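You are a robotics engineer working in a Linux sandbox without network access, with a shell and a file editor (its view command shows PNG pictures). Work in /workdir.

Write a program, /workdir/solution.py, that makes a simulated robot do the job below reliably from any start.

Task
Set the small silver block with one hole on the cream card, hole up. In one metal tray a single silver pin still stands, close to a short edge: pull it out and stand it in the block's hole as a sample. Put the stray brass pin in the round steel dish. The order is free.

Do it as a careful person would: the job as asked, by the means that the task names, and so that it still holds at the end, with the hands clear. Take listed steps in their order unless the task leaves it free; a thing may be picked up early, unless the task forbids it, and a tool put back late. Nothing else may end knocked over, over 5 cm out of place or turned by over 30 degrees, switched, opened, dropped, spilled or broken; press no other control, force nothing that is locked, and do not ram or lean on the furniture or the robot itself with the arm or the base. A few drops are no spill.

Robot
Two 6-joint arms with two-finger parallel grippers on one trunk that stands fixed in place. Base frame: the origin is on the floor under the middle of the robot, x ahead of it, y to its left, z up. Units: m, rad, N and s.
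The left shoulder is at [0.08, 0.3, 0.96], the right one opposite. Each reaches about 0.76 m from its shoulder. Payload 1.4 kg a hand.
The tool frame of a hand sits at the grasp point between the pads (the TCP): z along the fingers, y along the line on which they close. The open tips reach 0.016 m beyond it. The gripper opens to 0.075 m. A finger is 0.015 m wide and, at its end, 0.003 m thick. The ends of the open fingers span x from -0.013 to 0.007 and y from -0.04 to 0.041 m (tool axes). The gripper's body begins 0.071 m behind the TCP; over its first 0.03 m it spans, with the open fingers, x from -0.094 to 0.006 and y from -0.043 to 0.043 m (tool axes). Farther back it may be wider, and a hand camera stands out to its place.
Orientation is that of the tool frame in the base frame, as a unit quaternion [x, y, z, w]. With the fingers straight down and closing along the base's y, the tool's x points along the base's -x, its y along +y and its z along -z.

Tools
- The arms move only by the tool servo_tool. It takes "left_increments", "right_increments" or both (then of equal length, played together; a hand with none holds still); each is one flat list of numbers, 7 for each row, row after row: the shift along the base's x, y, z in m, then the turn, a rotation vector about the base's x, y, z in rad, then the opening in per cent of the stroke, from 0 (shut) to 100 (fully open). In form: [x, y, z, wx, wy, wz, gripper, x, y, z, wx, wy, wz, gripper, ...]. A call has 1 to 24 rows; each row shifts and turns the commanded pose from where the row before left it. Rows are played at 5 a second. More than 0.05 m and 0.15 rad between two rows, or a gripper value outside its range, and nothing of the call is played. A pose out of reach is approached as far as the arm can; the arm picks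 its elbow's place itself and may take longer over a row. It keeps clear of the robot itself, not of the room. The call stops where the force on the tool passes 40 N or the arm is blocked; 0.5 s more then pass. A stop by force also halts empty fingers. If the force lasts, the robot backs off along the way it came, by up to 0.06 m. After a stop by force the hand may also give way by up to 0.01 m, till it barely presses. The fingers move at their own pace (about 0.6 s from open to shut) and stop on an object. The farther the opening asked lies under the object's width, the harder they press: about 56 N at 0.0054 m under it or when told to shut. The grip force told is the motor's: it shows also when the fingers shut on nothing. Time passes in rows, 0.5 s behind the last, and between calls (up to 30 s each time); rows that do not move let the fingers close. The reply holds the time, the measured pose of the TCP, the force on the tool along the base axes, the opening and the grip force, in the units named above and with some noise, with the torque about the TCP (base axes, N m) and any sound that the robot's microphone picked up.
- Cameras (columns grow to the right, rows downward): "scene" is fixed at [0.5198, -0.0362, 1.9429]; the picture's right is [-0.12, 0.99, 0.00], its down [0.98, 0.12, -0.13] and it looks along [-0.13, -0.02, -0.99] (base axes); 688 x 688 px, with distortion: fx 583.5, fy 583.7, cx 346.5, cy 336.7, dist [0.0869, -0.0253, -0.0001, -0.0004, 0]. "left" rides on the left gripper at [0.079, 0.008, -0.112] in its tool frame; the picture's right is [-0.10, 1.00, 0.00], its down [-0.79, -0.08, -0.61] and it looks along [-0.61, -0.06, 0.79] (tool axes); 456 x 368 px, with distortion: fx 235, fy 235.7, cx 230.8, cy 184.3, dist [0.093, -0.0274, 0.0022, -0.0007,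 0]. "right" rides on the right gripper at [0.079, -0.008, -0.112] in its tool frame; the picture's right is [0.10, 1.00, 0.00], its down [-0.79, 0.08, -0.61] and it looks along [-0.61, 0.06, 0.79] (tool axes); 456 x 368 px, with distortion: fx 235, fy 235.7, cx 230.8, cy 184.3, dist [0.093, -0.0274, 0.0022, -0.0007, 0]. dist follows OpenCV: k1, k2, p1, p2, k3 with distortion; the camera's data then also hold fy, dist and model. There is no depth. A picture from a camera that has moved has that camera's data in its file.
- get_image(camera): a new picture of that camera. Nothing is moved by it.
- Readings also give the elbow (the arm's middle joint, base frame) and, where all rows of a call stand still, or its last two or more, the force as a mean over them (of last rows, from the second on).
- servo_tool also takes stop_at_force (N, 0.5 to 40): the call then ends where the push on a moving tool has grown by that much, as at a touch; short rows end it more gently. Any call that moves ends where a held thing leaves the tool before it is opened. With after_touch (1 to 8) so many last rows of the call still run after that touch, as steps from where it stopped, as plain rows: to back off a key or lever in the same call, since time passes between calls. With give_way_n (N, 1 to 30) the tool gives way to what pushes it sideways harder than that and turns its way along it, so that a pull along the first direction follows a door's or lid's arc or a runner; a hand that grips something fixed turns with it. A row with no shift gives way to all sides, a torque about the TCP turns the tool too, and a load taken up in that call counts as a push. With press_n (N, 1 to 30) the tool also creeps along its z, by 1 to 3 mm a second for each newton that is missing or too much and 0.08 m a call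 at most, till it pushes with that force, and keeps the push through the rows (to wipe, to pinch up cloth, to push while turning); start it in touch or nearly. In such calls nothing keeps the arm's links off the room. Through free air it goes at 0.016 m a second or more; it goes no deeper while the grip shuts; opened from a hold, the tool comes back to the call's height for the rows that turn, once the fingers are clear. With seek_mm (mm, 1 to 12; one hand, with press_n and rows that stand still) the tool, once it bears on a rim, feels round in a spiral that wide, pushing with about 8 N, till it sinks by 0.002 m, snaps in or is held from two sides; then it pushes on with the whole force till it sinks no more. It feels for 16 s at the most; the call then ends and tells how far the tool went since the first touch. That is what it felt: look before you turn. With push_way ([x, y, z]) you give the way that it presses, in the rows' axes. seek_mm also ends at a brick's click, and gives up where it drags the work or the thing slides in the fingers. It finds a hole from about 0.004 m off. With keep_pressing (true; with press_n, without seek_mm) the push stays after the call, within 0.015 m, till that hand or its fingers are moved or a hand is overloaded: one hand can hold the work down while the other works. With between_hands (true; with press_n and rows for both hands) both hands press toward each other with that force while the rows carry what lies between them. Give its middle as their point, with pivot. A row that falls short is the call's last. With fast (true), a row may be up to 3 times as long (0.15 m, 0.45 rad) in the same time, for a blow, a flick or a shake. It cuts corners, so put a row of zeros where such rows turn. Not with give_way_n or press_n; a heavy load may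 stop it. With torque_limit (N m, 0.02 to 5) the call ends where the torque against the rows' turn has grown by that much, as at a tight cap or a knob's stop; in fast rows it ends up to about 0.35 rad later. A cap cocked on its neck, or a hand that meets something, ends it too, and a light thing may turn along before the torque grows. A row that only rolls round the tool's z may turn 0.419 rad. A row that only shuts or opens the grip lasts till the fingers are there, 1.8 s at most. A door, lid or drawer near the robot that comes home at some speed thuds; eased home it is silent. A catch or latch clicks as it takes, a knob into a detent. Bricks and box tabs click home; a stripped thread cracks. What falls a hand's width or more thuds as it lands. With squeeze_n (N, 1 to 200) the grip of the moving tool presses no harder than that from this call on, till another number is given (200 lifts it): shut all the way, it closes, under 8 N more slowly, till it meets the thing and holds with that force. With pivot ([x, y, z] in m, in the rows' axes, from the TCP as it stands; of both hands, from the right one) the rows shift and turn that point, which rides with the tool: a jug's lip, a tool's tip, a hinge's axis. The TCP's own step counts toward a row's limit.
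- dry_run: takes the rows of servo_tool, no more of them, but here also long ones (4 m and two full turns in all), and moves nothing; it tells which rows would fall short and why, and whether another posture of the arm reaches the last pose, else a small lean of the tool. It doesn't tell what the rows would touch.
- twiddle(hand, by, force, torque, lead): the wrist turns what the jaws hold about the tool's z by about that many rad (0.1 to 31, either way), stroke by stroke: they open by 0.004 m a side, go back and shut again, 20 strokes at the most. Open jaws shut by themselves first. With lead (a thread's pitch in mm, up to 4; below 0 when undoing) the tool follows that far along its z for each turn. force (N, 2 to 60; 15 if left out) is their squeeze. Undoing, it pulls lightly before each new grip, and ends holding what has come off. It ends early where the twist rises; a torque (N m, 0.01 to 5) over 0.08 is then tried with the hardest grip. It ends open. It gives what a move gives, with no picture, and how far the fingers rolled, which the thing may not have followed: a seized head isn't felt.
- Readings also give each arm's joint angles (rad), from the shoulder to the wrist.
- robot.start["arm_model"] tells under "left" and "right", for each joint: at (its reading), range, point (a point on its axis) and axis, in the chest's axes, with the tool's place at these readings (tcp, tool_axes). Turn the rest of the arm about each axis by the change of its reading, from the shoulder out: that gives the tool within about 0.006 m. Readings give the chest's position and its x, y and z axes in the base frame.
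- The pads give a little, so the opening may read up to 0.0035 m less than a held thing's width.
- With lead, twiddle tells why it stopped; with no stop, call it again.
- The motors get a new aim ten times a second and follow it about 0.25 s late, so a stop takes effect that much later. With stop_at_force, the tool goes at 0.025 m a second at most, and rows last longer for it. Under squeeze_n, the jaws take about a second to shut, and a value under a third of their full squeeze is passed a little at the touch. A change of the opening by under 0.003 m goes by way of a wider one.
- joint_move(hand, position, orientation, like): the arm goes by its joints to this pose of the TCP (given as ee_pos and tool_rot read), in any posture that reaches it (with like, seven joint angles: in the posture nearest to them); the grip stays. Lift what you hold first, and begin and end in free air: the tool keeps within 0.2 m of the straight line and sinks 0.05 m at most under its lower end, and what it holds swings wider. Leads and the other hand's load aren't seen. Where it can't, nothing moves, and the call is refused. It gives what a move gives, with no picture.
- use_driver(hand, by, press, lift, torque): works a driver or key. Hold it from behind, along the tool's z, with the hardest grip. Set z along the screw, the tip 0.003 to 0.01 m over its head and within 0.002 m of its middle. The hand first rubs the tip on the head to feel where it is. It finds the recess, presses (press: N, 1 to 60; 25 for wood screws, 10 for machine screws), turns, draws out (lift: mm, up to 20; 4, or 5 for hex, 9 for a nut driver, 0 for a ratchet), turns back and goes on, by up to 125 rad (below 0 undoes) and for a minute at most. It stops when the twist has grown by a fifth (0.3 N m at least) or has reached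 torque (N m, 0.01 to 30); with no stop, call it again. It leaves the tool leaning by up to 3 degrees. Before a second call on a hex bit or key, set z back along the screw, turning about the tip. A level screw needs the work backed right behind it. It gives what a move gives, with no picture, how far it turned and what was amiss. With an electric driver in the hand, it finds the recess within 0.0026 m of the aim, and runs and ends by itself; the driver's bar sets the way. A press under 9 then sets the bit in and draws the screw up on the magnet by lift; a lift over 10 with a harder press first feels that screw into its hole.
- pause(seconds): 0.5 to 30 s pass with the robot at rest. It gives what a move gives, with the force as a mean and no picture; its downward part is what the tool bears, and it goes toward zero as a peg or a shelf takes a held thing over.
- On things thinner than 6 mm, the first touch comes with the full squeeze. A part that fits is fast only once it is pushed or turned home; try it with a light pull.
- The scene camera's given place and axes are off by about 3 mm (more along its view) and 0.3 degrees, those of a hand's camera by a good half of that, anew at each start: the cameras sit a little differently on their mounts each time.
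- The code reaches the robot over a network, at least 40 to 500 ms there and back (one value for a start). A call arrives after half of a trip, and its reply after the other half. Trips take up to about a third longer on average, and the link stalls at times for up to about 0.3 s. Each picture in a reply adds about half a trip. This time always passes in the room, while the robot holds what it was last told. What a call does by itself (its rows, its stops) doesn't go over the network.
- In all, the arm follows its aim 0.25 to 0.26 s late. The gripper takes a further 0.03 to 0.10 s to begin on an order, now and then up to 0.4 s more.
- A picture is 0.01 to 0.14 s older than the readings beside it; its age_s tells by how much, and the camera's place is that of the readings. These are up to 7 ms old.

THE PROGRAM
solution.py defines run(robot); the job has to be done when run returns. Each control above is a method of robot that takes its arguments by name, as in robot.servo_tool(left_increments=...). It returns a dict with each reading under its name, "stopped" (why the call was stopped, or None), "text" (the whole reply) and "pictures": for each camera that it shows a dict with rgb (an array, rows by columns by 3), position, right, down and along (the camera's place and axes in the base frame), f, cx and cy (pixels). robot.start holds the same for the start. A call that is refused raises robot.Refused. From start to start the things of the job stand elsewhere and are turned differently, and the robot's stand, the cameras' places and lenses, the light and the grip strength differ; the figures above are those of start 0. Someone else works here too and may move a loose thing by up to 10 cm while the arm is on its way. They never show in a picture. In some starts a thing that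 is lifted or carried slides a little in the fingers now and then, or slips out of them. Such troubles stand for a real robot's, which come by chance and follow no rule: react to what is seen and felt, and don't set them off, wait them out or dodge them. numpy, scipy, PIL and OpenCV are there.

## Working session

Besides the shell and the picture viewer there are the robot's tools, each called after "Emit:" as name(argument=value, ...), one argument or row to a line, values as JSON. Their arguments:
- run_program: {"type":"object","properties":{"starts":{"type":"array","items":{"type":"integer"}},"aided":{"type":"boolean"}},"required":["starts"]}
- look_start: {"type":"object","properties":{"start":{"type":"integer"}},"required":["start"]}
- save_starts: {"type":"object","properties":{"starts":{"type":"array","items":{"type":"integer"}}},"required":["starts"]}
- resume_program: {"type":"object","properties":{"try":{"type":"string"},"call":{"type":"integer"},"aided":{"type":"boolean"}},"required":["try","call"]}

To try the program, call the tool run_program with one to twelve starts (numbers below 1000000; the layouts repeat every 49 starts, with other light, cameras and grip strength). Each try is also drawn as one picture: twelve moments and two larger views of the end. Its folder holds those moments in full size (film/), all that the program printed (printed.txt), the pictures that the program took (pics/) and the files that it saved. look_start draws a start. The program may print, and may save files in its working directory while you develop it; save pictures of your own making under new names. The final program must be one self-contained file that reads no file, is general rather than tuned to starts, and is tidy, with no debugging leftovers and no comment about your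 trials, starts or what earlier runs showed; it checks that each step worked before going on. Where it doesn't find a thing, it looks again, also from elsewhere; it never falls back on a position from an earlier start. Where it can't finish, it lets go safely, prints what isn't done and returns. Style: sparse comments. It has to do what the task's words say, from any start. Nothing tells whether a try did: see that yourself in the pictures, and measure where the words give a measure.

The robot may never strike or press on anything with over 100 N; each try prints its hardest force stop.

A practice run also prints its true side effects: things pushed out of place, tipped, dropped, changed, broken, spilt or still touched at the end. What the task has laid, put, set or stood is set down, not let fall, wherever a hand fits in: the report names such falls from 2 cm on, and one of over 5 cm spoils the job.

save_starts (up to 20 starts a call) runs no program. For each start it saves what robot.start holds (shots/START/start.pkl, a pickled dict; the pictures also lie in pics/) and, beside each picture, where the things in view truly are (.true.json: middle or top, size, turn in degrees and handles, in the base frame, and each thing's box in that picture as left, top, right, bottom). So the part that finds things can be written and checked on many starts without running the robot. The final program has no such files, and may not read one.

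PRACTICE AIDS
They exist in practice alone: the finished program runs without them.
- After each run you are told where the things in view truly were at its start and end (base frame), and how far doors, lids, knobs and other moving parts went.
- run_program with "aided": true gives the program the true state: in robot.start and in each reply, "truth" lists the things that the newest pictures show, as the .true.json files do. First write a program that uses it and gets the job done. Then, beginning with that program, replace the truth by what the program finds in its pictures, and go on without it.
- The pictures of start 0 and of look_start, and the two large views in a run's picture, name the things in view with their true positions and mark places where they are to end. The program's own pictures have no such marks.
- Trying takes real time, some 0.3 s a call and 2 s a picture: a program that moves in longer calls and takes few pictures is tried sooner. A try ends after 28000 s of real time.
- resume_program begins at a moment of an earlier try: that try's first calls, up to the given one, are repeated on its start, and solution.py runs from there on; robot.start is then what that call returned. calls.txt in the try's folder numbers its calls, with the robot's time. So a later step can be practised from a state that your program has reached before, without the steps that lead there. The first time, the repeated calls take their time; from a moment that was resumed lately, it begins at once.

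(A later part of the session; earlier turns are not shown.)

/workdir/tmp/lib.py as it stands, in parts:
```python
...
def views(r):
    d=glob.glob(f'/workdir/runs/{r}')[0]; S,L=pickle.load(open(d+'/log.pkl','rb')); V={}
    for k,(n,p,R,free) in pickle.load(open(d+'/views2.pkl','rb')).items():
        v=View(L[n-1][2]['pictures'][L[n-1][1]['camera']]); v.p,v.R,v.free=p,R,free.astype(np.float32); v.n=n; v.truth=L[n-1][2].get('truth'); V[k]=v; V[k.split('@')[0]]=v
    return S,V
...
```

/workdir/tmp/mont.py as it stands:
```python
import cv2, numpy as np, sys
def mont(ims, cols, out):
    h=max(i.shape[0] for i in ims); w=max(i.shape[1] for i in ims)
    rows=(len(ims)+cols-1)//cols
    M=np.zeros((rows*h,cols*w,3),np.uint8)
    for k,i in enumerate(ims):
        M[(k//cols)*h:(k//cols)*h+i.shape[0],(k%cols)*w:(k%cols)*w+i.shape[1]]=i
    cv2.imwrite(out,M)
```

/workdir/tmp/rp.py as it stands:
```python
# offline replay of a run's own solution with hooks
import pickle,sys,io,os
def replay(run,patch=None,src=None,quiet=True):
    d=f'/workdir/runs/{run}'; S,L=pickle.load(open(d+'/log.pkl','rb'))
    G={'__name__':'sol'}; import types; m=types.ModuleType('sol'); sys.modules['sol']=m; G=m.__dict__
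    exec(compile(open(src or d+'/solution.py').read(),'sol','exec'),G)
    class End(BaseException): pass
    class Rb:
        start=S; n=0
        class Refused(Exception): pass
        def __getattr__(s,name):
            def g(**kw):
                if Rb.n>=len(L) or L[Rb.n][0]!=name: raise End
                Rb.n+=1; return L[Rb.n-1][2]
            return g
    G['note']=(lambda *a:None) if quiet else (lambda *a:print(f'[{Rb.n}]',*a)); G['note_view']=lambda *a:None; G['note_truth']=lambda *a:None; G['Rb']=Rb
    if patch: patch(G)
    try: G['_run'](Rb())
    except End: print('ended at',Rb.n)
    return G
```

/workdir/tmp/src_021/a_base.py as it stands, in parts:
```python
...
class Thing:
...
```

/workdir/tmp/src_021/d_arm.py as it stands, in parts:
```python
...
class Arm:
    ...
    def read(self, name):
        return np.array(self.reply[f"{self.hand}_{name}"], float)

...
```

```bash
cd /workdir; cat src/b_tray.py src/c_find.py; cat tmp/n.sh; cat tmp/ed.py; cat tmp/lib.py
```

```text
# ---------------------------------------------------------------- the tray

TRAY_HOLES = (np.stack(np.indices(GRID), -1) - (GRID - 1) / 2) * PITCH


def warp(H, cells):
    q = at_height(cells, 1.0) @ H.T
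    return q[..., :2] / q[..., 2:]


def grow_lattice(spots, yaw):
    """The largest hole lattice among the spots: its cells and their spots."""
    best = np.zeros((0, 2), int), np.zeros((0, 2))
    if len(spots) < 30:
        return best
    tree = cKDTree(spots)
    axes = rot(UP * yaw)[:2, :2].T * PITCH
    steps = [(spots[tree.query(spots + a)[1]] - spots[tree.query(spots - a)[1]]) / 2 for a in axes]
    misfit = sum(tree.query(spots + i * steps[0] + j * steps[1])[0] for i in (-1, 0, 1) for j in (-1, 0, 1))
    misfit += sum(norm(step - a) > 0.35 * PITCH for step, a in zip(steps, axes))
    for seed in np.argsort(misfit)[:5]:
        H = np.array([[*steps[0][seed], 0], [*steps[1][seed], 0], [*spots[seed], 1]]).T
        for reach in (1, 2, 3, 4, 6, 8, 11, 15, 20, 20):
            cells = np.mgrid[-reach:reach + 1, -reach:reach + 1].reshape(2, -1).T
            gap, index = tree.query(np.nan_to_num(warp(H, cells)))
            cells, hits = cells[gap < 0.17 * PITCH], spots[index[gap < 0.17 * PITCH]]
            if len(cells) < 7 or misfit[seed] > 1:
                break
            if reach < 3:
                H[:2] = np.linalg.lstsq(at_height(cells, 1.0), hits, rcond=None)[0].T
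            else:
                H = cv2.findHomography(cells.astype(float), hits)[0]
            if H is None:
                break
            if len(cells) >= len(best[0]):
                best = cells, hits
    return best


def match_tray(spots, yaw):
    """Pairs spots with the tray's holes; tells also whether the grid's edges left no doubt."""
    cells, hits = grow_lattice(spots[:, :2], yaw)
    if len(cells) < 50:
        return None
    filled = np.zeros((81, 81), np.float32)
    filled[tuple((cells + 40).T)] = 1
    count = cv2.matchTemplate(filled, np.ones(GRID, np.float32), cv2.TM_CCORR)
    second, first = np.sort(count.ravel())[-2:]
    cells = cells + 40 - np.unravel_index(np.argmax(count), count.shape)
    inside = ((cells >= 0) & (cells < GRID)).all(1)
    return TRAY_HOLES[tuple(cells[inside].T)], at_height(hits[inside], TRAY_TOP), first - second > 2.5


def fit_thing(local, points):
    a, b = local - local.mean(0), points[:, :2] - points[:, :2].mean(0)
    yaw = np.arctan2(np.sum(a[:, 0] * b[:, 1] - a[:, 1] * b[:, 0]), np.sum(a * b))
    return Thing(points.mean(0) - rot(UP * yaw) @ at_height(local.mean(0), 0.0), yaw)


def fit_camera(view, points, uv):
    """The view with its camera put where it sees the points at these pixels."""
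    fitted = copy.copy(view)
    fitted.fitted = True

    def misfit(x):
        fitted.p, fitted.R = view.p + 0.01 * x[:3], rot(0.05 * x[3:]) @ view.R
        return (fitted.project(points) - uv).ravel()

    misfit(least_squares(misfit, np.zeros(6), loss="soft_l1", f_scale=0.3).x)
    return fitted


def fit_to_tray(view, tray):
    """The view with its camera fitted to the tray's holes, their number, and whether the tray's edges confirm it."""
    fitted, found = view, None
    for _ in range(2):
        match = match_tray(Plan(fitted, (tray.place, 0.15), TRAY_TOP, 0.0006).dark_spots(0.04)[0], tray.yaw)
        if match is None:
            break
        holes, spots, sure = match
        skip = np.round(np.mean(tray.local(spots) - holes, 0) / PITCH) * PITCH
        fitted = fit_camera(fitted, tray.world(holes + skip), fitted.project(spots))
        if not sure:
            skip = np.round((tray.local(fitted.p) - tray.local(view.p)) / PITCH) * PITCH
        fitted.p = fitted.p + tray.place - tray.world(skip)
        found = fitted, len(holes), sure
    return found


def find_tray(view, area):
    spots = Plan(view, area, TRAY_TOP, 0.001).dark_spots(0.03)[0]
    spots = spots[cKDTree(spots).query_ball_point(spots, 2.5 * PITCH, return_length=True) >= 7]
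    pairs = cKDTree(spots).query_pairs(1.15 * PITCH, output_type="ndarray")
    links = spots[pairs[:, 0]] - spots[pairs[:, 1]]
    yaw = np.angle(np.sum(np.exp(4j * np.arctan2(links[:, 1], links[:, 0])))) / 4
    matches = [match_tray(spots, yaw + turn) for turn in (0, np.pi / 2)]
    matches = [m for m in matches if m and m[2] and len(m[0]) > 170]
    return fit_thing(*max(matches, key=lambda m: len(m[0]))[:2]) if matches else None


def oddness(view, tray):
    """For each hole, how much the space above it differs from that above its neighbours."""
    holes = tray.world(TRAY_HOLES)
    side = np.cross(holes - view.p, UP)
    side /= norm(side)[..., None]
    height, across = np.mgrid[0.001:PIN_PROUD:14j, -0.0025:0.0025:5j].reshape(2, -1, 1)
    body = holes[:, :, None] + height * UP + across * side[:, :, None]
    behind = view.locate(view.project(body), TRAY_TOP)
    free = view.free * (cv2.dilate(yellowness(view), np.ones((5, 5))) < 0.7)
    image = np.where(free > 0, view.shade, np.nan)
    seen, odd = sample(image, view.project(body)), []
    for step in ((1, 0), (-1, 0), (0, 1), (0, -1), (1, 1), (1, -1), (-1, 1), (-1, -1)):
        change = sample(image, view.project(behind + tray.world(PITCH * np.array(step)) - tray.place)) - seen
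        count = np.isfinite(change).sum(-1)
        odd.append(np.where(count > 45, np.nansum(np.minimum(np.abs(change), 0.5), -1) / (count + 1e-9), np.nan))
    return np.fmin.reduce(odd)


def find_standing_pin(views, tray):
    """The hole in which a pin stands."""
    odd = np.array([oddness(view, tray) for view in views])
    odd = np.nan_to_num(odd - np.nanmedian(odd, (1, 2), keepdims=True), nan=0.02)
    score = np.sqrt(np.maximum(odd, 0)).mean(0) ** 2
    note("  pin?", np.unravel_index(np.argmax(score), GRID), np.sort(score.ravel())[-4:], odd.reshape(len(odd), -1)[:, np.argmax(score)])
    return tray.world(TRAY_HOLES.reshape(-1, 2)[np.argmax(score)]) if score.max() > 0.06 else None


# ---------------------------------------------------------------- outlines

TURNS = 24


def rectangle(size, pieces=(1, 1)):
    """Anticlockwise edge pieces, each as its two ends."""
    corners = np.array([[-1, -1], [1, -1], [1, 1], [-1, 1], [-1, -1]]) * size / 2
    stops = np.concatenate([np.linspace(corners[i], corners[i + 1], pieces[i % 2], endpoint=False)
                            for i in range(4)])
    return np.stack([stops, np.roll(stops, -1, 0)], 1)


def ring(radius, count):
    angles = np.arange(count) * 2 * np.pi / count
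    return radius * np.c_[np.cos(angles), np.sin(angles)]


def circle(radius, pieces):
    stops = ring(radius * (1 + (np.pi / pieces) ** 2 / 3), pieces)
    return np.stack([stops, np.roll(stops, -1, 0)], 1)


def edge_strength(view, pieces, image=None):
    """How plainly a step or a thin line runs along each piece; nan where the piece is hidden."""
    ends = view.project(pieces)
    along = ends[..., 1, :] - ends[..., 0, :]
    across = along[..., ::-1] * [1, -1] / (norm(along)[..., None] + 1e-9)
    uv = ends[..., :1, :] + np.linspace(0.08, 0.92, 10)[:, None] * along[..., None, :]
    offsets = np.arange(-3, 3.1, 0.75)
    strip = uv[..., None, :] + offsets[:, None] * across[..., None, None, :]
    profile = sample(view.shade if image is None else image, strip).mean(-2)
    window = np.exp(-offsets ** 2 / 4)
    wave = np.exp(1j * offsets)
    gabor = window * (wave - wave @ window / window.sum())
    strength = np.abs(profile @ gabor) / np.abs(gabor.imag).sum() * 2
    return np.where(sample(view.free, uv).min(-1) > 0.99, strength, np.nan)


def support(strength, scale=0.1):
    return np.nan_to_num(strength / (strength + scale), nan=0.25).mean(-1)


def climb(score, steps):
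    """The offsets from zero, searched with these first steps, at which the score is highest."""
    simplex = np.vstack([np.zeros(len(steps)), np.eye(len(steps))]) - 0.25
    found = minimize(lambda x: -score(x * steps), simplex[0], method="Nelder-Mead",
                     options={"initial_simplex": simplex, "xatol": 0.03, "fatol": 1e-3, "maxfev": 250})
    return found.x * steps, -found.fun


def shifted(thing, x):
    return Thing(thing.place + [x[0], x[1], 0.0], thing.yaw + (x[2] if len(x) > 2 else 0.0))


def fit_outline(view, guess, edges, turn=0.06, image=None):
    """The pose near the guess at which a thing's edges lie best on the picture's, and how well they do."""
    x, score = climb(lambda x: support(edge_strength(view, edges(shifted(guess, x)), image)),
                     np.array([0.002, 0.002, turn] if turn else [0.002, 0.002]))
    return shifted(guess, x), score


def line_steps(image):
    """For each direction of a half turn, the step across a short line: left side minus right."""
    down, right = np.gradient(blur(image, 0.7))
    x, y = np.mgrid[-6:7, -6:7]
    maps = []
    for angle in np.arange(TURNS) * np.pi / TURNS:
        c, s = np.cos(angle), np.sin(angle)
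        kernel = np.exp(-(y * c - x * s) ** 2 / 0.8) * (np.hypot(x, y) < 6.2)
        maps.append(3 * cv2.filter2D((c * right - s * down).astype(np.float32), -1, kernel / kernel.sum()))
    return np.array(maps)


def edge_maps(plan):
    strength = np.abs(line_steps(plan.shade))
    strength = np.array([cv2.dilate(m, np.ones((2, 2))) for m in np.maximum(2 * strength - strength.max(0), 0)])
    return strength / (strength + 0.08)


def search(plan, maps, pieces, turns, count):
    """The likeliest poses of an outline."""
    maps = np.where(plan.free, maps, np.float32(0.2))
    scores = np.zeros((turns, *plan.free.shape), np.float32)
    for turn, score in enumerate(scores):
        for a, b in Thing(np.zeros(3), turn * np.pi / TURNS).world(pieces)[..., :2]:
            way = round(np.arctan2(*(b - a)[::-1]) / np.pi * TURNS) % len(maps)
            score += np.roll(maps[way], -np.round((a + b) / 2 / plan.step).astype(int), (0, 1))
    cells = peaks(scores.max(0), 0.21 * len(pieces), 5)[0][:count]
    yaws = scores.argmax(0)[tuple(np.round(cells).astype(int).T)] * np.pi / TURNS
    return [Thing(*found) for found in zip(plan.world(cells), yaws)]


def best_of(candidates):
    return max(candidates, key=lambda pair: pair[0], default=(0, None))[1]


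# ---------------------------------------------------------------- the loose things

def block_edges(view, block):
    top = block.world(rectangle(BLOCK_SIZE, (2, 2)))
    facing = np.sum(np.cross(top[:, 1] - top[:, 0], UP) * (view.p - top[:, 0]), 1) > 0.2 * norm(view.p - block.place)
    drop = UP * (BLOCK_TOP - BENCH)
    edges = [top, top[facing] - drop]
    if view.p[2] - block.place[2] < 0.8 * norm(view.p - block.place):
        corners = top[::2, 0][facing[::2] | np.roll(facing[::2], 1)]
        edges.append(np.stack([corners, corners - drop], 1))
    return np.concatenate(edges)


def top_marks(view, block):
    """How much the middle of the block's top stands out, and how uneven the rest of it is."""
    around = np.concatenate([ring(radius, 16) for radius in (0.010, 0.0125, 0.015)])
    middle = np.concatenate([ring(radius, 8) for radius in (0.001, 0.0025, 0.004)])
    shade = sample(view.shade, view.project(block.world(around)))
    plane = np.linalg.lstsq(at_height(around, 1.0), shade, rcond=None)[0]
    mark = np.abs(sample(view.shade, view.project(block.world(middle))) - plane[2])
    return np.sort(mark)[-4:].mean(), np.percentile(np.abs(shade - at_height(around, 1.0) @ plane), 75)


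def find_empty_block(view, area):
    found = []
    for hole in Plan(view, area, BLOCK_TOP, 0.001).dark_spots(0.05)[0]:
        mark, rough = top_marks(view, Thing(hole))
        if mark > 0.3 + 8 * rough:
            turned = [Thing(hole, yaw) for yaw in np.arange(0, 180, 2) * DEG]
            found += [(support(edge_strength(view, block_edges(view, block))), block) for block in turned]
    return best_of(pair for pair in found if pair[0] > 0.38)


def find_block(view, area, expected):
    """The block by its edges, for when the pin hides its hole."""
    plan, found = Plan(view, area, BLOCK_TOP, 0.0015), []
    guesses = search(plan, edge_maps(plan), rectangle(BLOCK_SIZE, (3, 2)), TURNS, 10)
    for guess in filter(None, [expected, find_empty_block(view, area), *guesses]):
        block, score = fit_outline(view, guess, lambda block: block_edges(view, block))
        mark, rough = top_marks(view, block)
        if score > 0.42 and mark > 0.04 + 1.5 * rough:
            found.append((score - 1.5 * rough + 0.25 * min(mark, 0.5), block))
    return best_of(found)


def track_hole(view, near, foot, doubt):
    """The block's hole from what shows of it beside the held pin."""
    plan = Plan(view, (near, 0.013), near[2], 0.0002)
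    base, upper = view.locate(view.project([foot, foot + UP * 0.015]), near[2])
    along, across = np.moveaxis(Thing(base, np.arctan2(*(upper - base)[1::-1])).local(plan.points), -1, 0)
    beside = plan.free & (np.hypot(np.minimum(along, 0), across) > PIN_RADIUS + 0.0001)
    light = np.exp(plan.shade) - 12
    dark = np.clip(2.5 - 4 * light / np.median(light[norm(plan.points - near) < 0.011]), -1, 1) * beside
    disc = (np.hypot(*np.mgrid[-18:19, -18:19]) * plan.step < HOLE_RADIUS).astype(np.float32)
    share = cv2.filter2D(dark, -1, disc / disc.sum())
    best = np.unravel_index(np.argmax(share - 0.02 * np.log1p((norm(plan.points - near) / doubt) ** 2)), share.shape)
    return plan.points[best]


def hole_showing(view, hole):
    """How long the black stretch across the hole is, along the line of sight."""
    light = np.exp(view.shade) - 12
    across = Thing(hole, np.arctan2(*(hole - view.p)[1::-1])).world(np.linspace([-0.005, 0], [0.003, 0], 40))
    top = np.median(sample(light, view.project(Thing(hole).world(ring(0.008, 24)))))
    return 0.008 * np.mean(sample(light, view.project(across)) < 0.3 * top)


def find_card(view, area):
    tint = view.shade + yellowness(view)
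    plan = Plan(view, area, BENCH, 0.002)
    steps = line_steps(plan.redraw(tint))
    steps = np.maximum(np.concatenate([steps, -steps]), 0)
    outline, found = rectangle(CARD_SIZE, (4, 3)), []
    for guess in search(plan, steps / (steps + 0.1), outline, TURNS, 4):
        card, score = fit_outline(view, guess, lambda card: card.world(outline), image=tint)
        inner, outer = (card.world(rectangle(CARD_SIZE + grow, (4, 3)).mean(1)) for grow in (-0.008, 0.008))
        seen = view.shows(inner) & view.shows(outer)
        brighter = sample(tint, view.project(inner)) > sample(tint, view.project(outer)) + 0.05
        if score > 0.42 and seen.sum() >= 6 and brighter[seen].mean() > 0.7:
            found.append((score, card))
    return best_of(found)


def find_dish(view, area):
    plan, found = Plan(view, area, DISH_RIM, 0.002), []
    for guess in search(plan, edge_maps(plan), circle(DISH_RADIUS, 16), 1, 6):
        dish, score = fit_outline(view, guess, lambda dish: dish.world(circle(DISH_RADIUS, 24)), turn=0)
        inner, outer = (np.median(sample(yellowness(view), view.project(dish.world(ring(radius, 24)))))
                        for radius in (0.03, 0.062))
        if score > 0.45 and abs(inner - outer) < 0.25:
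            found.append((score, dish))
    return best_of(found)


def find_brass(view, area, z):
    """The brass pin, taken to lie with its axis at this height."""
    plan, found = Plan(view, area, z, 0.001 if np.max(area[1]) > 0.15 else 0.0005), []
    if not plan.free.any():
        return None
    tint = blur(plan.redraw(yellowness(view)), 0.0011 / plan.step)
    tint = (tint - np.median(tint[plan.free])) * plan.free
    redness = plan.redraw(np.log((view.rgb[..., 0] + 12) / (view.rgb[..., 1] + 12)))
    redness -= np.median(redness)
    labels, _ = ndimage.label(tint > 0.18)
    for label, box in enumerate(ndimage.find_objects(labels), 1):
        patch = tint[box] * (labels[box] == label)
        core = patch > 0.45 * np.percentile(patch[patch > 0], 90)
        points = plan.points[box][core]
        if len(points) * plan.step ** 2 < 6e-5:
            continue
        axis = np.linalg.svd(points - points.mean(0), full_matrices=False)[2][0]
        pin = Thing(points.mean(0), np.arctan2(axis[1], axis[0]))
        low, high = np.percentile(pin.local(points), [1, 99], axis=0)
        length, width = high - low
        strength = patch[core].mean()
        if 0.022 < length < 0.056 and width < 0.022 and redness[box][core].mean() < 0.55 * strength:
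            found.append((strength, Thing(pin.world([(low[0] + high[0]) / 2, 0]), pin.yaw)))
    return best_of(found)


def gap_to_pin(pin, points):
    along, across = np.moveaxis(np.abs(pin.local(points)), -1, 0)
    return np.maximum(along - PIN_LENGTH / 2, np.hypot(across, points[..., 2] - pin.place[2]) - PIN_RADIUS)


def bar_scores(plan, usable):
    """For each turn and place, how much a lying pin's outline there stands out from even ground."""
    ground = ndimage.median_filter(plan.shade, footprint=np.indices((21, 21)).sum(0) % 4 == 0)
    busy = np.abs(plan.shade - ground) + 1.5 * np.hypot(*np.gradient(blur(plan.shade, 0.7)))
    busy = np.where(usable, busy / (busy + 0.12), 0.25).astype(np.float32)
    x, y = np.mgrid[-30:31, -30:31] * plan.step
    scores = []
    for angle in np.arange(TURNS) * np.pi / TURNS:
        along, across = np.abs(x * np.cos(angle) + y * np.sin(angle)), np.abs(y * np.cos(angle) - x * np.sin(angle))
        gap = np.maximum(along - PIN_LENGTH / 2, across - PIN_RADIUS)
        inside, beside = gap < 0.0003, (gap > 0.002) & (gap < 0.0065)
        scores.append(cv2.filter2D(busy, -1, inside / inside.sum() - beside / beside.sum()))
    return np.array(scores)


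def find_lying_pins(plan, usable, floor):
    """Steel pins that lie on even ground, the plainest first."""
    scores, pins = bar_scores(plan, usable), []
    for cell, score in zip(*peaks(scores.max(0) * usable, floor, 7)):
        by_turn = scores[:, round(cell[0]), round(cell[1])]
        weight = np.maximum(by_turn - 0.7 * score, 0)
        pin = Thing(plan.world(cell), np.angle(weight @ np.exp(2j * np.pi * np.arange(TURNS) / TURNS)) / 2)
        if all(gap_to_pin(other, pin.world(PIN_AXIS)).min() > 0.001 for other in pins):
            pins.append(pin)
            note("  lying", pin.place, pin.yaw / DEG, score)
    return pins


def pins_in_dish(view, dish):
    plan = Plan(view, (dish.place, 0.05), DISH_FLOOR + PIN_RADIUS, 0.001)
    through_mouth = norm(view.locate(plan.uv, DISH_RIM) - dish.place) < DISH_RADIUS - 0.004
    return find_lying_pins(plan, through_mouth & (norm(dish.local(plan.points)) < DISH_FLOOR_RADIUS - 0.003), 0.2)


# n.sh run [grep -v pattern]
python - "$@" <<'P'
import re,sys
t=open(f'/workdir/runs/{sys.argv[1]}/notes.txt').read()
t=t.replace('np.float64','').replace('array','').replace('Thing(place=','(').replace('yaw=','')
a=int(sys.argv[3]) if len(sys.argv)>3 else 0; b=int(sys.argv[4]) if len(sys.argv)>4 else 9999
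for l in t.split('\n'):
    m=re.match(r'\[(\d+)\]',l)
    if not m or not a<=int(m[1])<=b or (len(sys.argv)>2 and sys.argv[2] and re.search(sys.argv[2],l)): continue
    d=1 if re.search('settle|align|sink|feel|sight|seat|foot',l) else 3
    l=re.sub(r'-?\d+\.\d*(e-?\d+)?',lambda m:f'{round(float(m[0]),d if abs(float(m[0]))<1.2 else 1):g}',l)
    print(re.sub(r'\s+',' ',l).replace('[ ','[').replace(' ]',']')[:210])
P
def sub(path, old, new, count=1):
    path=P.get(path,path); t=open(path).read(); assert old in t, (path, old[:60]); open(path,'w').write(t.replace(old,new,count))
def between(path, a, b, new):
    path=P.get(path,path); t=open(path).read(); i=t.index(a); j=t.index(b,i) if b else len(t); open(path,'w').write(t[:i]+new+t[j:])
P={k[0]:'/workdir/src/'+k+'.py' for k in ('a_base','b_tray','c_find','d_arm','e_job','z_shim')}
import glob,pickle,json,sys,time
sys.path.insert(0,'/workdir/tmp')
from mont import mont
def note(*a):
    if VERBOSE: print(*a)
VERBOSE=False
for _f in sorted(glob.glob('/workdir/src/[a-y]*.py')): exec(compile(open(_f).read(),_f,'exec'))
np.set_printoptions(precision=2,suppress=True,linewidth=200)
def shot(s):
    S=pickle.load(open(f'/workdir/shots/{s}/start.pkl','rb'))
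    L=json.load(open(f'/workdir/shots/{s}/pics/000_scene.true.json'))['things']
    T={x['name']:x for x in L}; T['oily']=[x for x in L if x['name']=='oily pin']
    return S,T
def runlog(r): return pickle.load(open(glob.glob(f'/workdir/runs/{r}')[0]+'/log.pkl','rb'))
def views(r):
    d=glob.glob(f'/workdir/runs/{r}')[0]; S,L=pickle.load(open(d+'/log.pkl','rb')); V={}
    for k,(n,p,R,free) in pickle.load(open(d+'/views2.pkl','rb')).items():
        v=View(L[n-1][2]['pictures'][L[n-1][1]['camera']]); v.p,v.R,v.free=p,R,free.astype(np.float32); v.n=n; v.truth=L[n-1][2].get('truth'); V[k]=v; V[k.split('@')[0]]=v
    return S,V
def u8(x): return np.ascontiguousarray(np.clip(x,0,255).astype(np.uint8)[...,::-1]) if x.ndim==3 else np.dstack([np.clip(x,0,255).astype(np.uint8)]*3)
```

```bash
cd /workdir; sh tmp/n.sh 022_start207 'settle|feel|seat ' | head -150; cat runs/022_start207/printed.txt; ls runs/022_start207
```

```text
[5] survey (([0.605, -0.016 , 0.919]), (-0)) (([0.532, -0.304, 0.924]), (2)) (([0.657, -0.263, 0.9]), (0.739)) (([0.685, 0.197, 0.935]), (0)) (([0.586, 0.012, 0.922]), (1.6))
[7] mount True [-1.17 2.3 -0.44]
[9] moving 1.084
[10] sight 262 True [3.3 2.4 1.8]
[12] sight 282 True [-0.2 -1.8 0.5]
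[12] lying [0.673 0.184 0.907] -44.7 0.49
[12] lying [0.694 0.206 0.907] -39.1 0.389
[12] grip False -70.2 50
[14] moving 1.151
[15] sight 289 True [-2.8 -0.1 -0.5]
[15] confirm pin [-0.62 1.2 -0]
[17] moving 1.027
[18] sight 216 True [0.1 2 0.3]
[23] sink [0.1 0.8 2.7] [-1.2 -1.8 7.7]
[24] sink [-0.1 0.7 2.8] [-1.1 -2.1 5.1]
[25] sink [0.6 -0.6 3.2] [-1.8 -1.2 2.2]
[26] sink [0.7 -0.5 -1.2] [-2.2 -1 4.1]
[27] width 4.8
[32] moving 1.7
[33] moving 1.6
[34] moving 1.8
[35] confirm dish [50.5 -1.01 0]
[35] TROUBLE the dish is not where it was
[40] sink [-0.2 1.8 23.3] [-0.8 -3.5 -1.2]
[41] sink [0.3 1.3 22.8] [-1.2 -3.5 -3.3]
[42] sink [2.1 0.9 22.8] [-3.2 -3.6 -5.8]
[43] sink [1.4 0.4 20.8] [-3 -3.5 -6.3]
[44] sink [0.4 0 14.4] [-2.5 -3.4 -2.4]
[45] sink [2 -0.8 14] [-4.3 -2.6 -4.5]
[46] sink [2.9 -1.7 13.9] [-5.7 -1.3 -6.9]
[53] survey (([0.606, -0.016, 0.919]), (-0.001)) (([0.532, -0.304, 0.924]), (2)) (([0.657, -0.263, 0.9]), (0.741)) (([0.655, 0.129, 0.935]), (0)) (([0.589, 0.013, 0.922]), (-1.2))
[56] sight 271 True [2.2 0.8 -0.3]
[58] sight 279 True [-0.8 -1.8 0.3]
[58] lying [0.64 0.12 0.907] -56.1 0.465
[58] lying [0.662 0.135 0.907] -51.5 0.461
[58] grip False -69.3 52
[60] sight 288 True [-1.6 -0.6 0.1]
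[60] confirm pin [-1 1.3 -0]
[62] sight 181 False [-0.6 1.1 0.1]
[64] sink [-0.2 0.2 6.6] [-0.4 -1.7 -2]
[65] sink [0.3 0.8 5.8] [-0.8 -2.4 -3.7]
[66] sink [0.2 -1 3.8] [-0.8 -1.1 -4.2]
[67] sink [1.1 0.2 1.9] [-1.8 -1.7 -4.7]
[68] sink [0.6 -0.4 0.2] [-1.9 -1.2 -4.9]
[69] width 4.5
[74] confirm dish [19.2 6.8 0]
[74] TROUBLE the dish is not where it was
[79] sink [0.3 1.2 17.2] [-1.4 -3.1 -0.6]
[80] sink [0.9 0.6 14.8] [-2.1 -3 -0.7]
[81] sink [1.9 0.1 15] [-3.5 -2.8 -3.4]
[82] sink [2.2 -0.3 14.8] [-4.3 -2.5 -5.7]
[83] sink [2.2 -0.8 14.4] [-4.9 -1.9 -7.8]
[90] survey (([0.606, -0.016, 0.919]), (-0.001)) (([0.532, -0.304, 0.924]), (2)) (([0.657, -0.263, 0.9]), (0.742)) (([0.655, 0.129, 0.935]), (0)) (([0.595, 0.014, 0.922]), (-1.2))
[93] sight 274 True [2.6 1.9 -0.1]
[95] sight 283 True [-0.4 -2.3 0.2]
[95] lying [0.662 0.134 0.907] -49.9 0.459
[95] lying [0.641 0.12 0.907] -54.4 0.449
[95] grip False -70.3 54
[97] sight 270 True [-1.7 -0.7 -0]
[97] confirm pin [-0.85 1.3 -0]
[99] sight 168 False [-0.2 2 0.2]
[101] sink [0.4 0.2 4.9] [-1.4 -1.7 -0.2]
[102] sink [0.4 0.8 2.6] [-1.6 -2.4 -0.4]
[103] sink [0.8 0.2 1.3] [-2.2 -2.2 -1.7]
[104] sink [0.5 -0 -0.1] [-2.2 -2.1 -1.6]
[105] width 4.8
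[110] moving 1.8
[111] moving 3.3
[112] confirm dish [13.8 39.5 0]
[116] sink [0.1 -0.3 15.5] [-0.9 -1.9 11.5]
[117] sink [1.1 -1.5 15.6] [-2 -0.5 7.4]
[118] sink [-0.1 -0.4 8.8] [-1.2 -1.2 10.2]
[119] sink [-0.5 -0.5 3.6] [-0.7 -0.9 11.4]
[120] sink [-1.2 0.8 0.2] [0.3 -2 11.2]
[126] survey (([0.606, -0.016, 0.919]), (-0.001)) (([0.532, -0.304, 0.924]), (2)) (([0.657, -0.263, 0.9]), (0.741)) (([0.655, 0.129, 0.935]), (0)) (([0.658, 0.121, 0.903]), (-0.844))
[128] mount False [0 0 0]
[130] mount True [-2.1 1.9 0.22]
[132] sight 262 True [3 -0.7 0.3]
[134] sight 272 True [-0.7 1.7 -0.1]
[134] pin? (np.int64(3), np.int64(1)) [0.043 0.051 0.066 0.14] [0.223 0.182 0.02 0.21]
[134] tilt 34
[136] sight 210 True [0.3 0.3 0]
[138] sight 167 False [0.7 -0.9 0.5]
[138] confirm tray [0 0 0]
[139] width 4.8
[140] sight 183 True [0.2 0.4 0.1]
[140] foot [17.8 -0.2 34.5]
[151] sink [0.8 0.6 24.5] [0.9 -0.7 1.4]
[152] sink [0.6 0.6 22] [0.8 -1 1.4]
[153] sink [0.3 0.5 20] [0.7 -1.2 0.9]
[154] sink [0.7 0.5 17] [0.2 -1.4 1.4]
[155] sink [1.1 0.1 16.9] [-0.6 -1.3 -1]
[156] sink [1.4 0 16.9] [-1.3 -1.3 -3.5]
[157] sink [1.3 -0.2 16.8] [-1.7 -1.1 -5.9]
[158] sink [1.8 -0.2 17.2] [-2.6 -1 -8.8]
[190] empty None
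[192] survey (([0.605, -0.016, 0.919]), (-0.001)) (([0.531, -0.304, 0.924]), (2)) (([0.657, -0.263, 0.9]), (0.741)) (([0.655, 0.129, 0.935]), (0)) (([0.659, 0.121, 0.903]), (-0.848))
[192] block grip 0.04 0.062 40
[194] empty None
[194] confirm block [1.8 2.7 0]
[199] width 39.8
[201] lifted [-1.5 0.29 17.7]
[202] carried [-1.6 2.1 25.2]
[205] sink [-3.9 0.2 15.3] [4.8 -2 -1.4]
[206] sink [-3.4 -0 15.1] [4.8 -1.9 -3.7]
[207] sink [-2.9 0.5 14.6] [4.8 -2.4 -5.8]
[208] sink [-1.1 -0.1 14.6] [3.5 -2.1 -8.2]
[209] sink [-1.2 0.3 14.1] [4.1 -2.4 -10.2]
[214] empty 0
[216] survey (([0.605, -0.016, 0.919]), (-0.001)) (([0.655 , -0.265, 0.924]), (0.065)) (([0.657, -0.263, 0.9]), (0.733)) (([0.655, 0.129, 0.935]), (0)) (([0.658, 0.121, 0.903]), (-0.847))
[216] real time 371.8 cpu 27.2
Trouble: the dish is not where it was.
Trouble: the dish is not where it was.
calls.txt
film
film.png
log.pkl
notes.txt
pics
printed.txt
solution.py
views2.pkl
```

```bash
cd /workdir; cat tmp/show.py; cat tmp/k2.py; sed -n 26,40p runs/022_start207/calls.txt | cut -c1-200; cd tmp; python k2.py 022_start207 27-40 69-79 105-121
```

```text
import sys,pickle,glob; sys.path.insert(0,'/workdir/tmp')
from mont import *
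# usage: show.py run first last [cols] [zoom] [x0 y0 x1 y1]
d=glob.glob(f'/workdir/runs/{sys.argv[1]}')[0]; S,L=pickle.load(open(d+'/log.pkl','rb'))
sel=None
if ',' in sys.argv[2]: sel=[int(x) for x in sys.argv[2].split(',') if x]; a,b=0,9999
else: a,b=int(sys.argv[2]),int(sys.argv[3])
cols=int(sys.argv[4]) if len(sys.argv)>4 else 3; z=float(sys.argv[5]) if len(sys.argv)>5 else 1
ims=[]
for i,(n,kw,r) in enumerate(L,1):
    if n=='get_image' and a<=i<=b and (sel is None or i in sel):
        c=kw['camera']; im=r['pictures'][c]['rgb'][...,::-1]
        if c=='scene':
            if sel is None: im=cv2.resize(im,(368,368),interpolation=cv2.INTER_AREA)
        else: im=im[::-1,::-1]
        if len(sys.argv)>6: x0,y0,x1,y1=map(int,sys.argv[6:10]); im=im[y0:y1,x0:x1]
        im=cv2.resize(np.ascontiguousarray(im),None,fx=z,fy=z,interpolation=cv2.INTER_CUBIC if z>=1 else cv2.INTER_AREA)
        cv2.putText(im,f'{i}{c[0]}',(3,16),0,.55,(0,255,255),2); ims.append(im)
mont(ims,cols,'/workdir/tmp/m.png')
from rp import *
import numpy as np,sys
np.set_printoptions(precision=1,suppress=True,linewidth=200)
run=sys.argv[1]; R=[tuple(map(int,a.split('-'))) for a in sys.argv[2:]]
def patch(G):
    old=G['Arm'].play
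    def play(s,path):
        try: old(s,path)
        finally:
            n=G['Rb'].n
            if any(a<=n<=b for a,b in R):
                print(n,len(path),'tip',s.point(G['TIP'])*1e3,'goal-pose',(s.pose(s.goal)[0]-s.pose()[0])*1e3,'lag',s.lag()*1e3,'jl',(s.aim-s.joints())*1e3,'F',s.read('wrist_force'),'w',round(s.width()*1e3,1))
    G['Arm'].play=play; G['print']=lambda *a:None
replay(run,patch)
26 45.5 s servo_tool
27 46.7 s servo_tool
28 48.0 s servo_tool
29 49.4 s servo_tool
30 52.6 s servo_tool
31 54.8 s servo_tool
32 54.8 s get_image
33 54.9 s get_image
34 55.0 s get_image
35 55.0 s get_image
36 56.3 s servo_tool
37 60.7 s servo_tool
38 62.9 s servo_tool
39 65.8 s servo_tool
40 66.8 s servo_tool
27 2 tip [586.4  10.5 919.9] goal-pose [-0.2  0.8 -1.7] lag [-1.6 -0.4  3.8] jl [  1.7 -16.8  18.4  -8.3   1.5   3. ] F [ 0.  -0.1 -1.1] w 4.8
28 4 tip [585.3  11.5 933.6] goal-pose [0.9 0.2 0.2] lag [-0.4 -1.   5.8] jl [  1.6 -17.1  15.1 -12.   -0.3   3.9] F [ 0.4  0.3 -0.3] w 4.8
29 4 tip [582.4  14.9 938.8] goal-pose [1.5 2.6 8.1] lag [ 0.1  1.4 13.7] jl [ -3.2 -24.7   1.6   1.5  -3.6  -2.7] F [ 2.   0.  -2.1] w 4.8
30 10 tip [642.7 119.1 955.2] goal-pose [1.5 2.4 5.7] lag [-0.4  1.1 11.1] jl [  0.4 -25.4  13.1 -10.4   9.7   8.4] F [-3.2  0.2 -1.8] w 4.8
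31 8 tip [685.3 190.1 952.6] goal-pose [2.  3.6 8.2] lag [ 1.2  1.9 14.3] jl [ -6.3 -44.2  49.8 -39.7 -13.5  -2.4] F [11.  -1.1  0.4] w 4.8
36 3 tip [686.5 189.1 951. ] goal-pose [-1.2  0.9 -3.8] lag [-2.  -0.7  2.2] jl [  1.4 -39.9  72.4 -38.6   0.7   3.5] F [2.8 0.  1.1] w 4.8
37 19 tip [587.2  13.3 955.7] goal-pose [-0.6 -2.7 -8.6] lag [-1.8 -4.  -3. ] jl [  5.   16.  -19.9  12.5 -10.   -5.2] F [-6.9  2.5 -2.4] w 4.8
38 8 tip [585.8  12.9 928.3] goal-pose [ 0.7 -2.3 -4.5] lag [-0.6 -3.5  1.1] jl [  3.5   8.9 -18.2   8.5  -9.6  -2.6] F [ 5.9 -0.9  1.6] w 4.8
39 12 tip [585.8  12.6 928.1] goal-pose [ 0.7 -2.  -4.3] lag [-0.6 -3.2  1.3] jl [  3.    8.4 -18.2   9.3  -9.9  -3.2] F [-1.5  0.8 -0.8] w 4.8
40 2 tip [586.3  12.3 928.2] goal-pose [ 0.6 -2.3 -6.8] lag [-0.8 -3.5 -1.2] jl [  3.8   9.8 -11.9   3.7  -8.6  -2.4] F [0.  0.6 1. ] w 4.8
69 2 tip [590.9   9.4 920.9] goal-pose [-1.2  0.3 -4.9] lag [-2.1 -1.1 -4.8] jl [  4.   -6.3  27.7 -18.    5.9   7. ] F [-1.6  0.8  0.3] w 4.5
70 5 tip [591.7   9.9 934.3] goal-pose [-1.6  0.  -0.5] lag [-2.5 -1.3 -0.3] jl [ 4.  -6.  10.1 -0.1  3.   4.7] F [-5.9  1.6 -2. ] w 4.5
71 4 tip [587.9  13.8 936.1] goal-pose [-0.3  2.3 10.9] lag [-1.2  1.  11. ] jl [ -1.4 -21.8   3.2   5.4  -2.5  -0.2] F [ 5.7 -2.5 -0.5] w 4.5
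72 6 tip [612.9  52.8 950.7] goal-pose [ 0.5  1.7 10.2] lag [-0.2  0.2 10.2] jl [  2.4 -20.2   3.5  -1.8  11.7   7. ] F [11.8 -3.5  2.1] w 4.5
73 8 tip [658.4 119.1 966.4] goal-pose [-0.3  0.9 -5.3] lag [-0.9 -0.7 -5.2] jl [ -0.1  29.6 -45.   34.4  -6.5  -3.3] F [ 6.1 -1.1  2.2] w 4.5
75 3 tip [654.7 119.1 935.1] goal-pose [ 3.2  0.1 11.8] lag [ 2.6 -1.5 11.9] jl [  1.  -12.1  -8.5  -9.3  -1.4   4.9] F [-3.2  0.1 -2.3] w 4.5
76 13 tip [592.   12.2 945.2] goal-pose [-1.1 -2.6  1.8] lag [-2.  -4.   1.9] jl [  5.2   9.5 -24.4  17.7 -10.   -7.2] F [ 1.2  0.3 -0.6] w 4.5
77 8 tip [591.3  11.2 925.5] goal-pose [-0.4 -1.7 -0.7] lag [-1.3 -3.  -0.5] jl [ 5.1 -0.8  4.7 -5.4 -1.3  0.4] F [ 2.4 -0.4  1.4] w 4.5
78 12 tip [591.2  11.1 925.2] goal-pose [-0.3 -1.6 -0.4] lag [-1.2 -3.  -0.3] jl [  5.5  -5.5  13.4 -13.1   1.    3.2] F [ 1.9 -0.7  1.7] w 4.5
79 2 tip [591.2  10.7 923. ] goal-pose [-0.5 -1.7 -0.7] lag [-1.4 -3.1 -0.6] jl [ 5.9  1.5 -1.  -0.2  1.  -0.4] F [3.3 0.  1.6] w 4.5
105 2 tip [595.3  11.5 920.6] goal-pose [-1.3 -0.5 -1.6] lag [-2.1 -1.9 -1.5] jl [ 4.8 -5.1 13.5 -6.9  4.3  7.7] F [-2.6  1.3 -0.1] w 4.8
106 4 tip [594.6  12.8 927.5] goal-pose [ 0.2 -1.   6.3] lag [-0.7 -2.4  6.4] jl [  4.7  -6.4 -10.1   6.5   4.1   8.2] F [ 2.8 -1.9 -0.4] w 4.8
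107 4 tip [591.6  17.1 932.5] goal-pose [ 0.8  1.2 14.3] lag [-0.1 -0.2 14.4] jl [ -0.6 -21.4  -6.7   5.3  -3.5   2.8] F [-1.9 -0.1 -2.5] w 4.8
108 6 tip [614.8  51.5 947.2] goal-pose [ 0.2  1.6 13.7] lag [-0.5  0.1 13.7] jl [  1.6 -24.9   1.3   0.6   8.1   9.8] F [-4.2  0.5 -3.2] w 4.8
109 8 tip [655.3 117.3 959.8] goal-pose [2.1 2.3 1.1] lag [1.6 0.8 1.2] jl [ -4.2  -0.6   2.7 -10.1 -10.4  -0.5] F [-5.7  0.4 -0.8] w 4.8
113 12 tip [657.7 120.  930.7] goal-pose [-0.3 -0.4  8.2] lag [-0.9 -2.   8.3] jl [  2.8 -13.   -2.2   3.1  -0.5   8.7] F [ 1.7 -0.2  0.4] w 4.8
114 9 tip [656.9 120.2 932.3] goal-pose [ 0.5 -0.6  6.7] lag [-0.3 -2.5 11.7] jl [  4.3 -14.7  -9.8   6.4   2.4   4.6] F [ 6.4 -0.2  0.7] w 4.8
115 9 tip [658.3 119.5 936.4] goal-pose [-0.7  0.1  2.6] lag [-1.3 -2.1 11.6] jl [  4.1 -18.2  -4.6   7.6   3.    6.2] F [ 1.  -0.1 -0.8] w 4.8
116 3 tip [657.5 119.3 932.5] goal-pose [-0.4  0.3  2.5] lag [-0.9 -1.9 11.5] jl [  3.9 -24.9  10.8  -5.9   4.    6.2] F [ 2.8 -1.4  0.1] w 4.8
117 3 tip [658.7 118.  932.6] goal-pose [-1.5  1.7 -1.6] lag [-2.  -0.5  7.4] jl [  2.2 -27.9  28.5 -13.1   4.8   5.6] F [5.9 0.2 1.4] w 4.8
118 3 tip [657.4 119.2 925.7] goal-pose [-0.8  1.1  1.2] lag [-1.2 -1.2 10.2] jl [  2.1 -24.9  14.6  -6.9   1.    4.8] F [ 3.8 -1.   0.1] w 4.8
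119 3 tip [657.  119.1 920.6] goal-pose [-0.4  1.4  2.4] lag [-0.7 -0.9 11.4] jl [  1.4 -24.    9.6  -4.6   0.5   4.9] F [13.3 -1.8  0.8] w 4.8
120 3 tip [656.3 120.4 917.1] goal-pose [0.5 0.3 2.2] lag [ 0.4 -2.  11.2] jl [  3.4 -19.8   3.7  -5.7   2.4   4.2] F [ 6.8 -1.3  0.9] w 4.8
121 2 tip [656.7 120.4 916.9] goal-pose [0.1 0.3 2.4] lag [-0.  -2.  11.5] jl [  3.7 -19.9   1.5  -1.6   3.9   6.2] F [ 7.2 -1.9  0.3] w 9.2
```

```bash
cd /workdir; python tmp/show.py 022_start207 32,33,35,74,110,112 0 0 3 1 2>&1 | tail -3
```

```text
    if len(sys.argv)>6: x0,y0,x1,y1=map(int,sys.argv[6:10]); im=im[y0:y1,x0:x1]
                        ^^^^^^^^^^^
ValueError: not enough values to unpack (expected 4, got 1)
```

```bash
cd /workdir; python tmp/show.py 022_start207 32,35,74,112,53,5 0 3 1 2>&1 | tail -3
```

```text
(no output)
```

View /workdir/tmp/m.png

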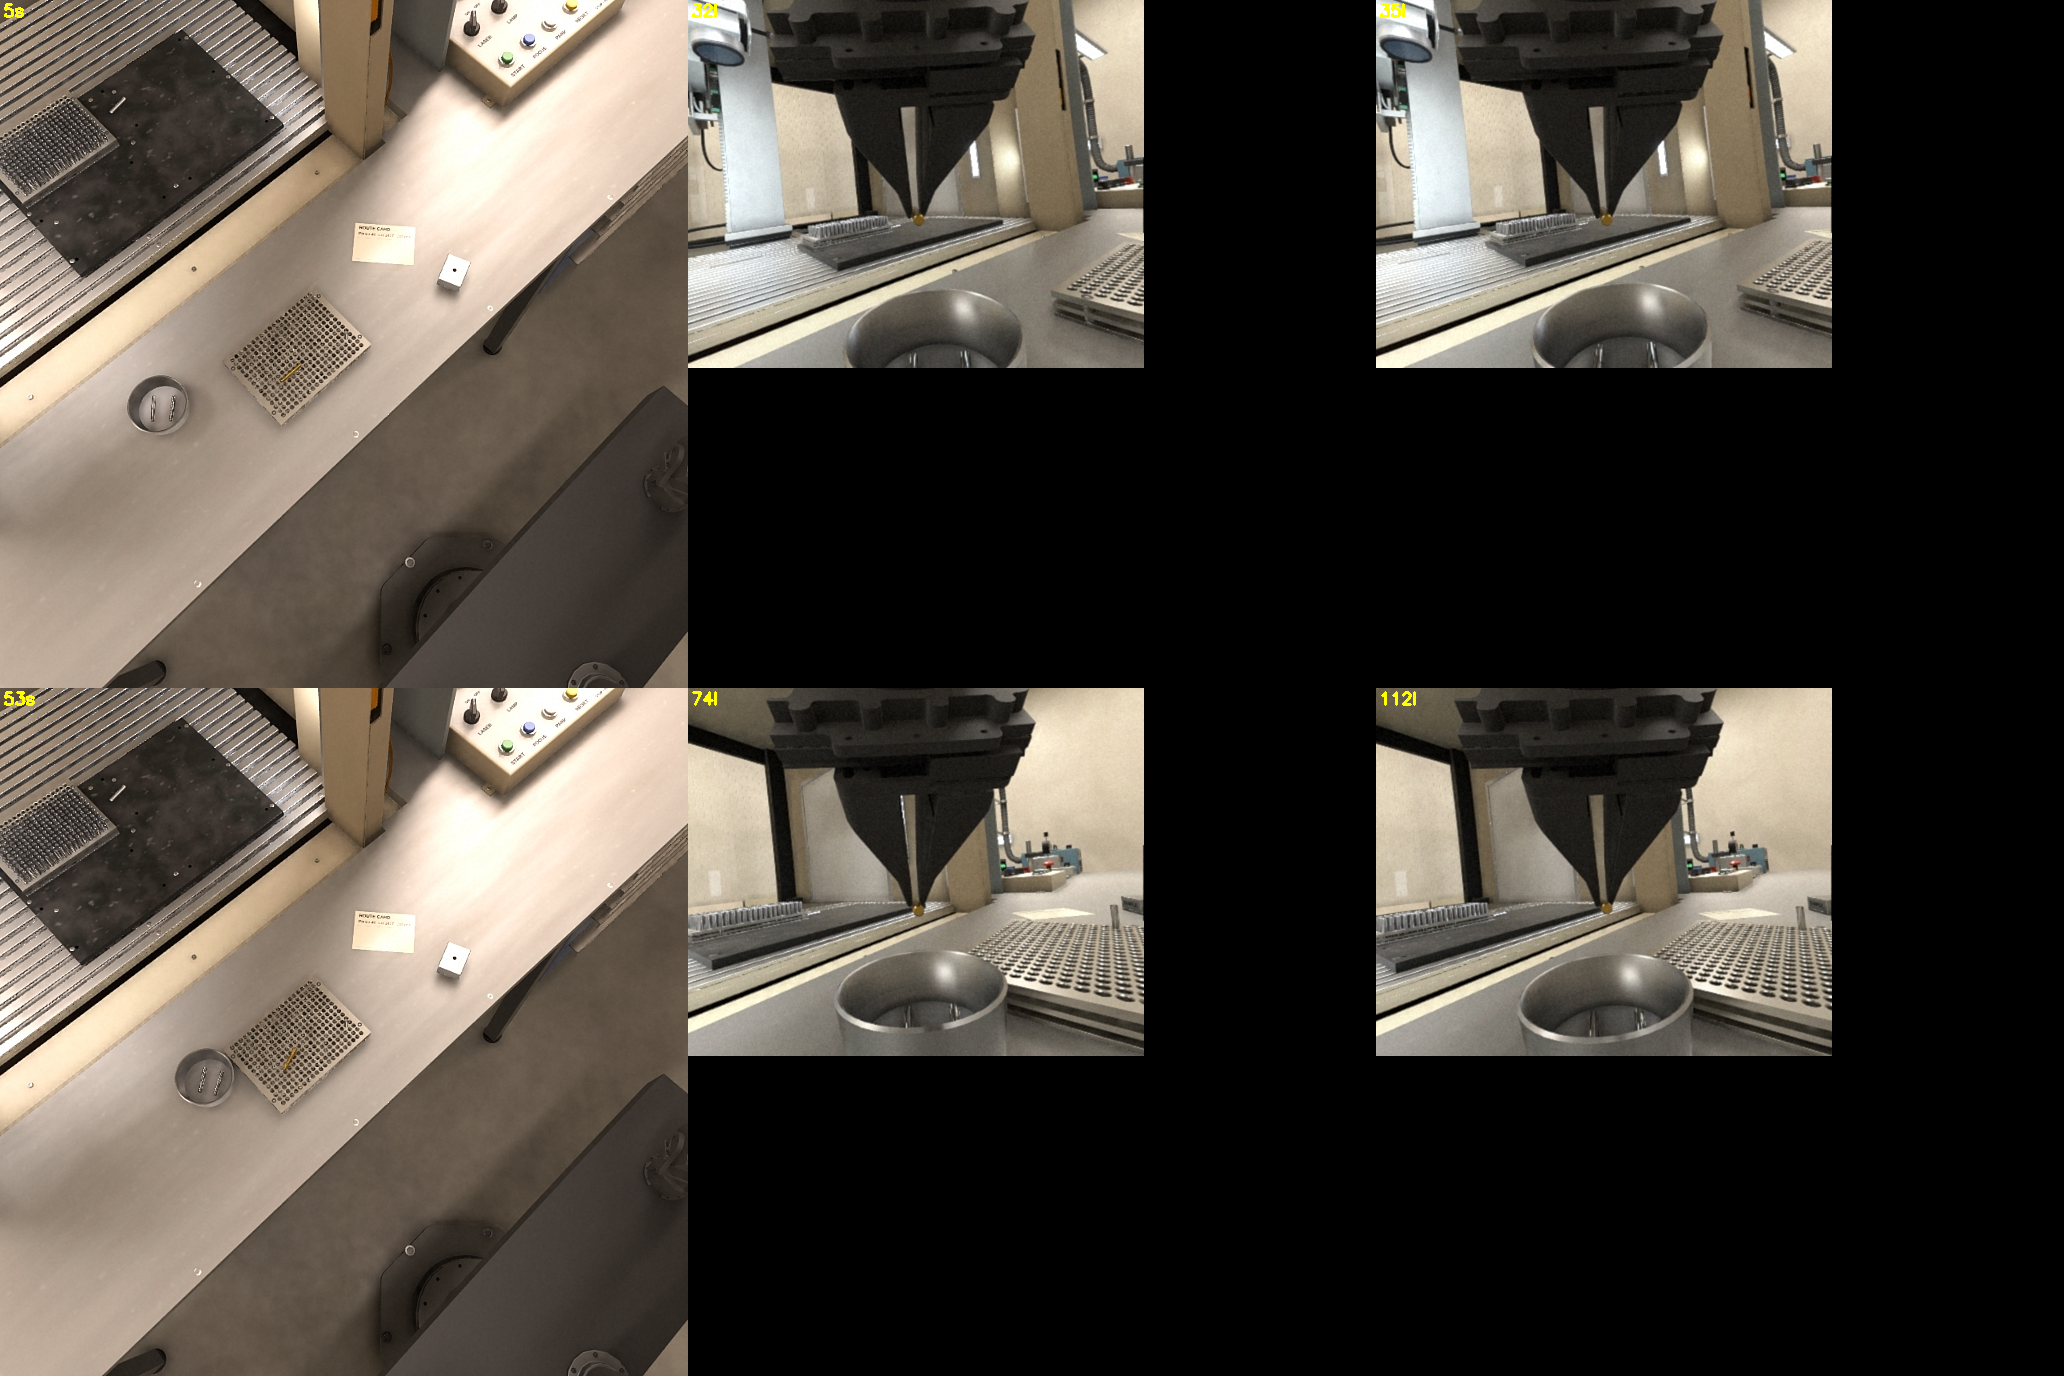

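```bash
cd /workdir/tmp; cat > k20.py <<'E'
from lib import *
import re,os
D=[]
for d in sorted(glob.glob('/workdir/runs/01[5-9]_*')+glob.glob('/workdir/runs/02[0-2]_*')):
    if not os.path.exists(d+'/views2.pkl'): continue
    r=os.path.basename(d)
    try: S,V=views(r)
    except Exception as e: print(r,e); continue
    t=open(d+'/notes.txt').read()
    for k,v in V.items():
        if k.startswith('dish@'):
            sv=[l for l in t.split('\n') if 'survey' in l and int(l[1:l.index(']')])<v.n][-1]
            m=re.findall(r'array\(\[([^\]]*)\]\)',sv)
            P=[np.array([float(x) for x in a.split(',')]) for a in m]
            dish=[p for p in P if abs(p[2]-0.935)<1e-3]
            yaw=float(re.findall(r'yaw=(?:np.float64\()?(-?[\d.e-]+)',sv)[0])
            if dish: D.append((r,v,Thing(dish[0]),Thing(P[0],yaw)))
pickle.dump([(r,v.__dict__,d.place,t.place,t.yaw) for r,v,d,t in D],open('dishviews.pkl','wb'))
print(len(D))
E
python k20.py
```

```text
73
```

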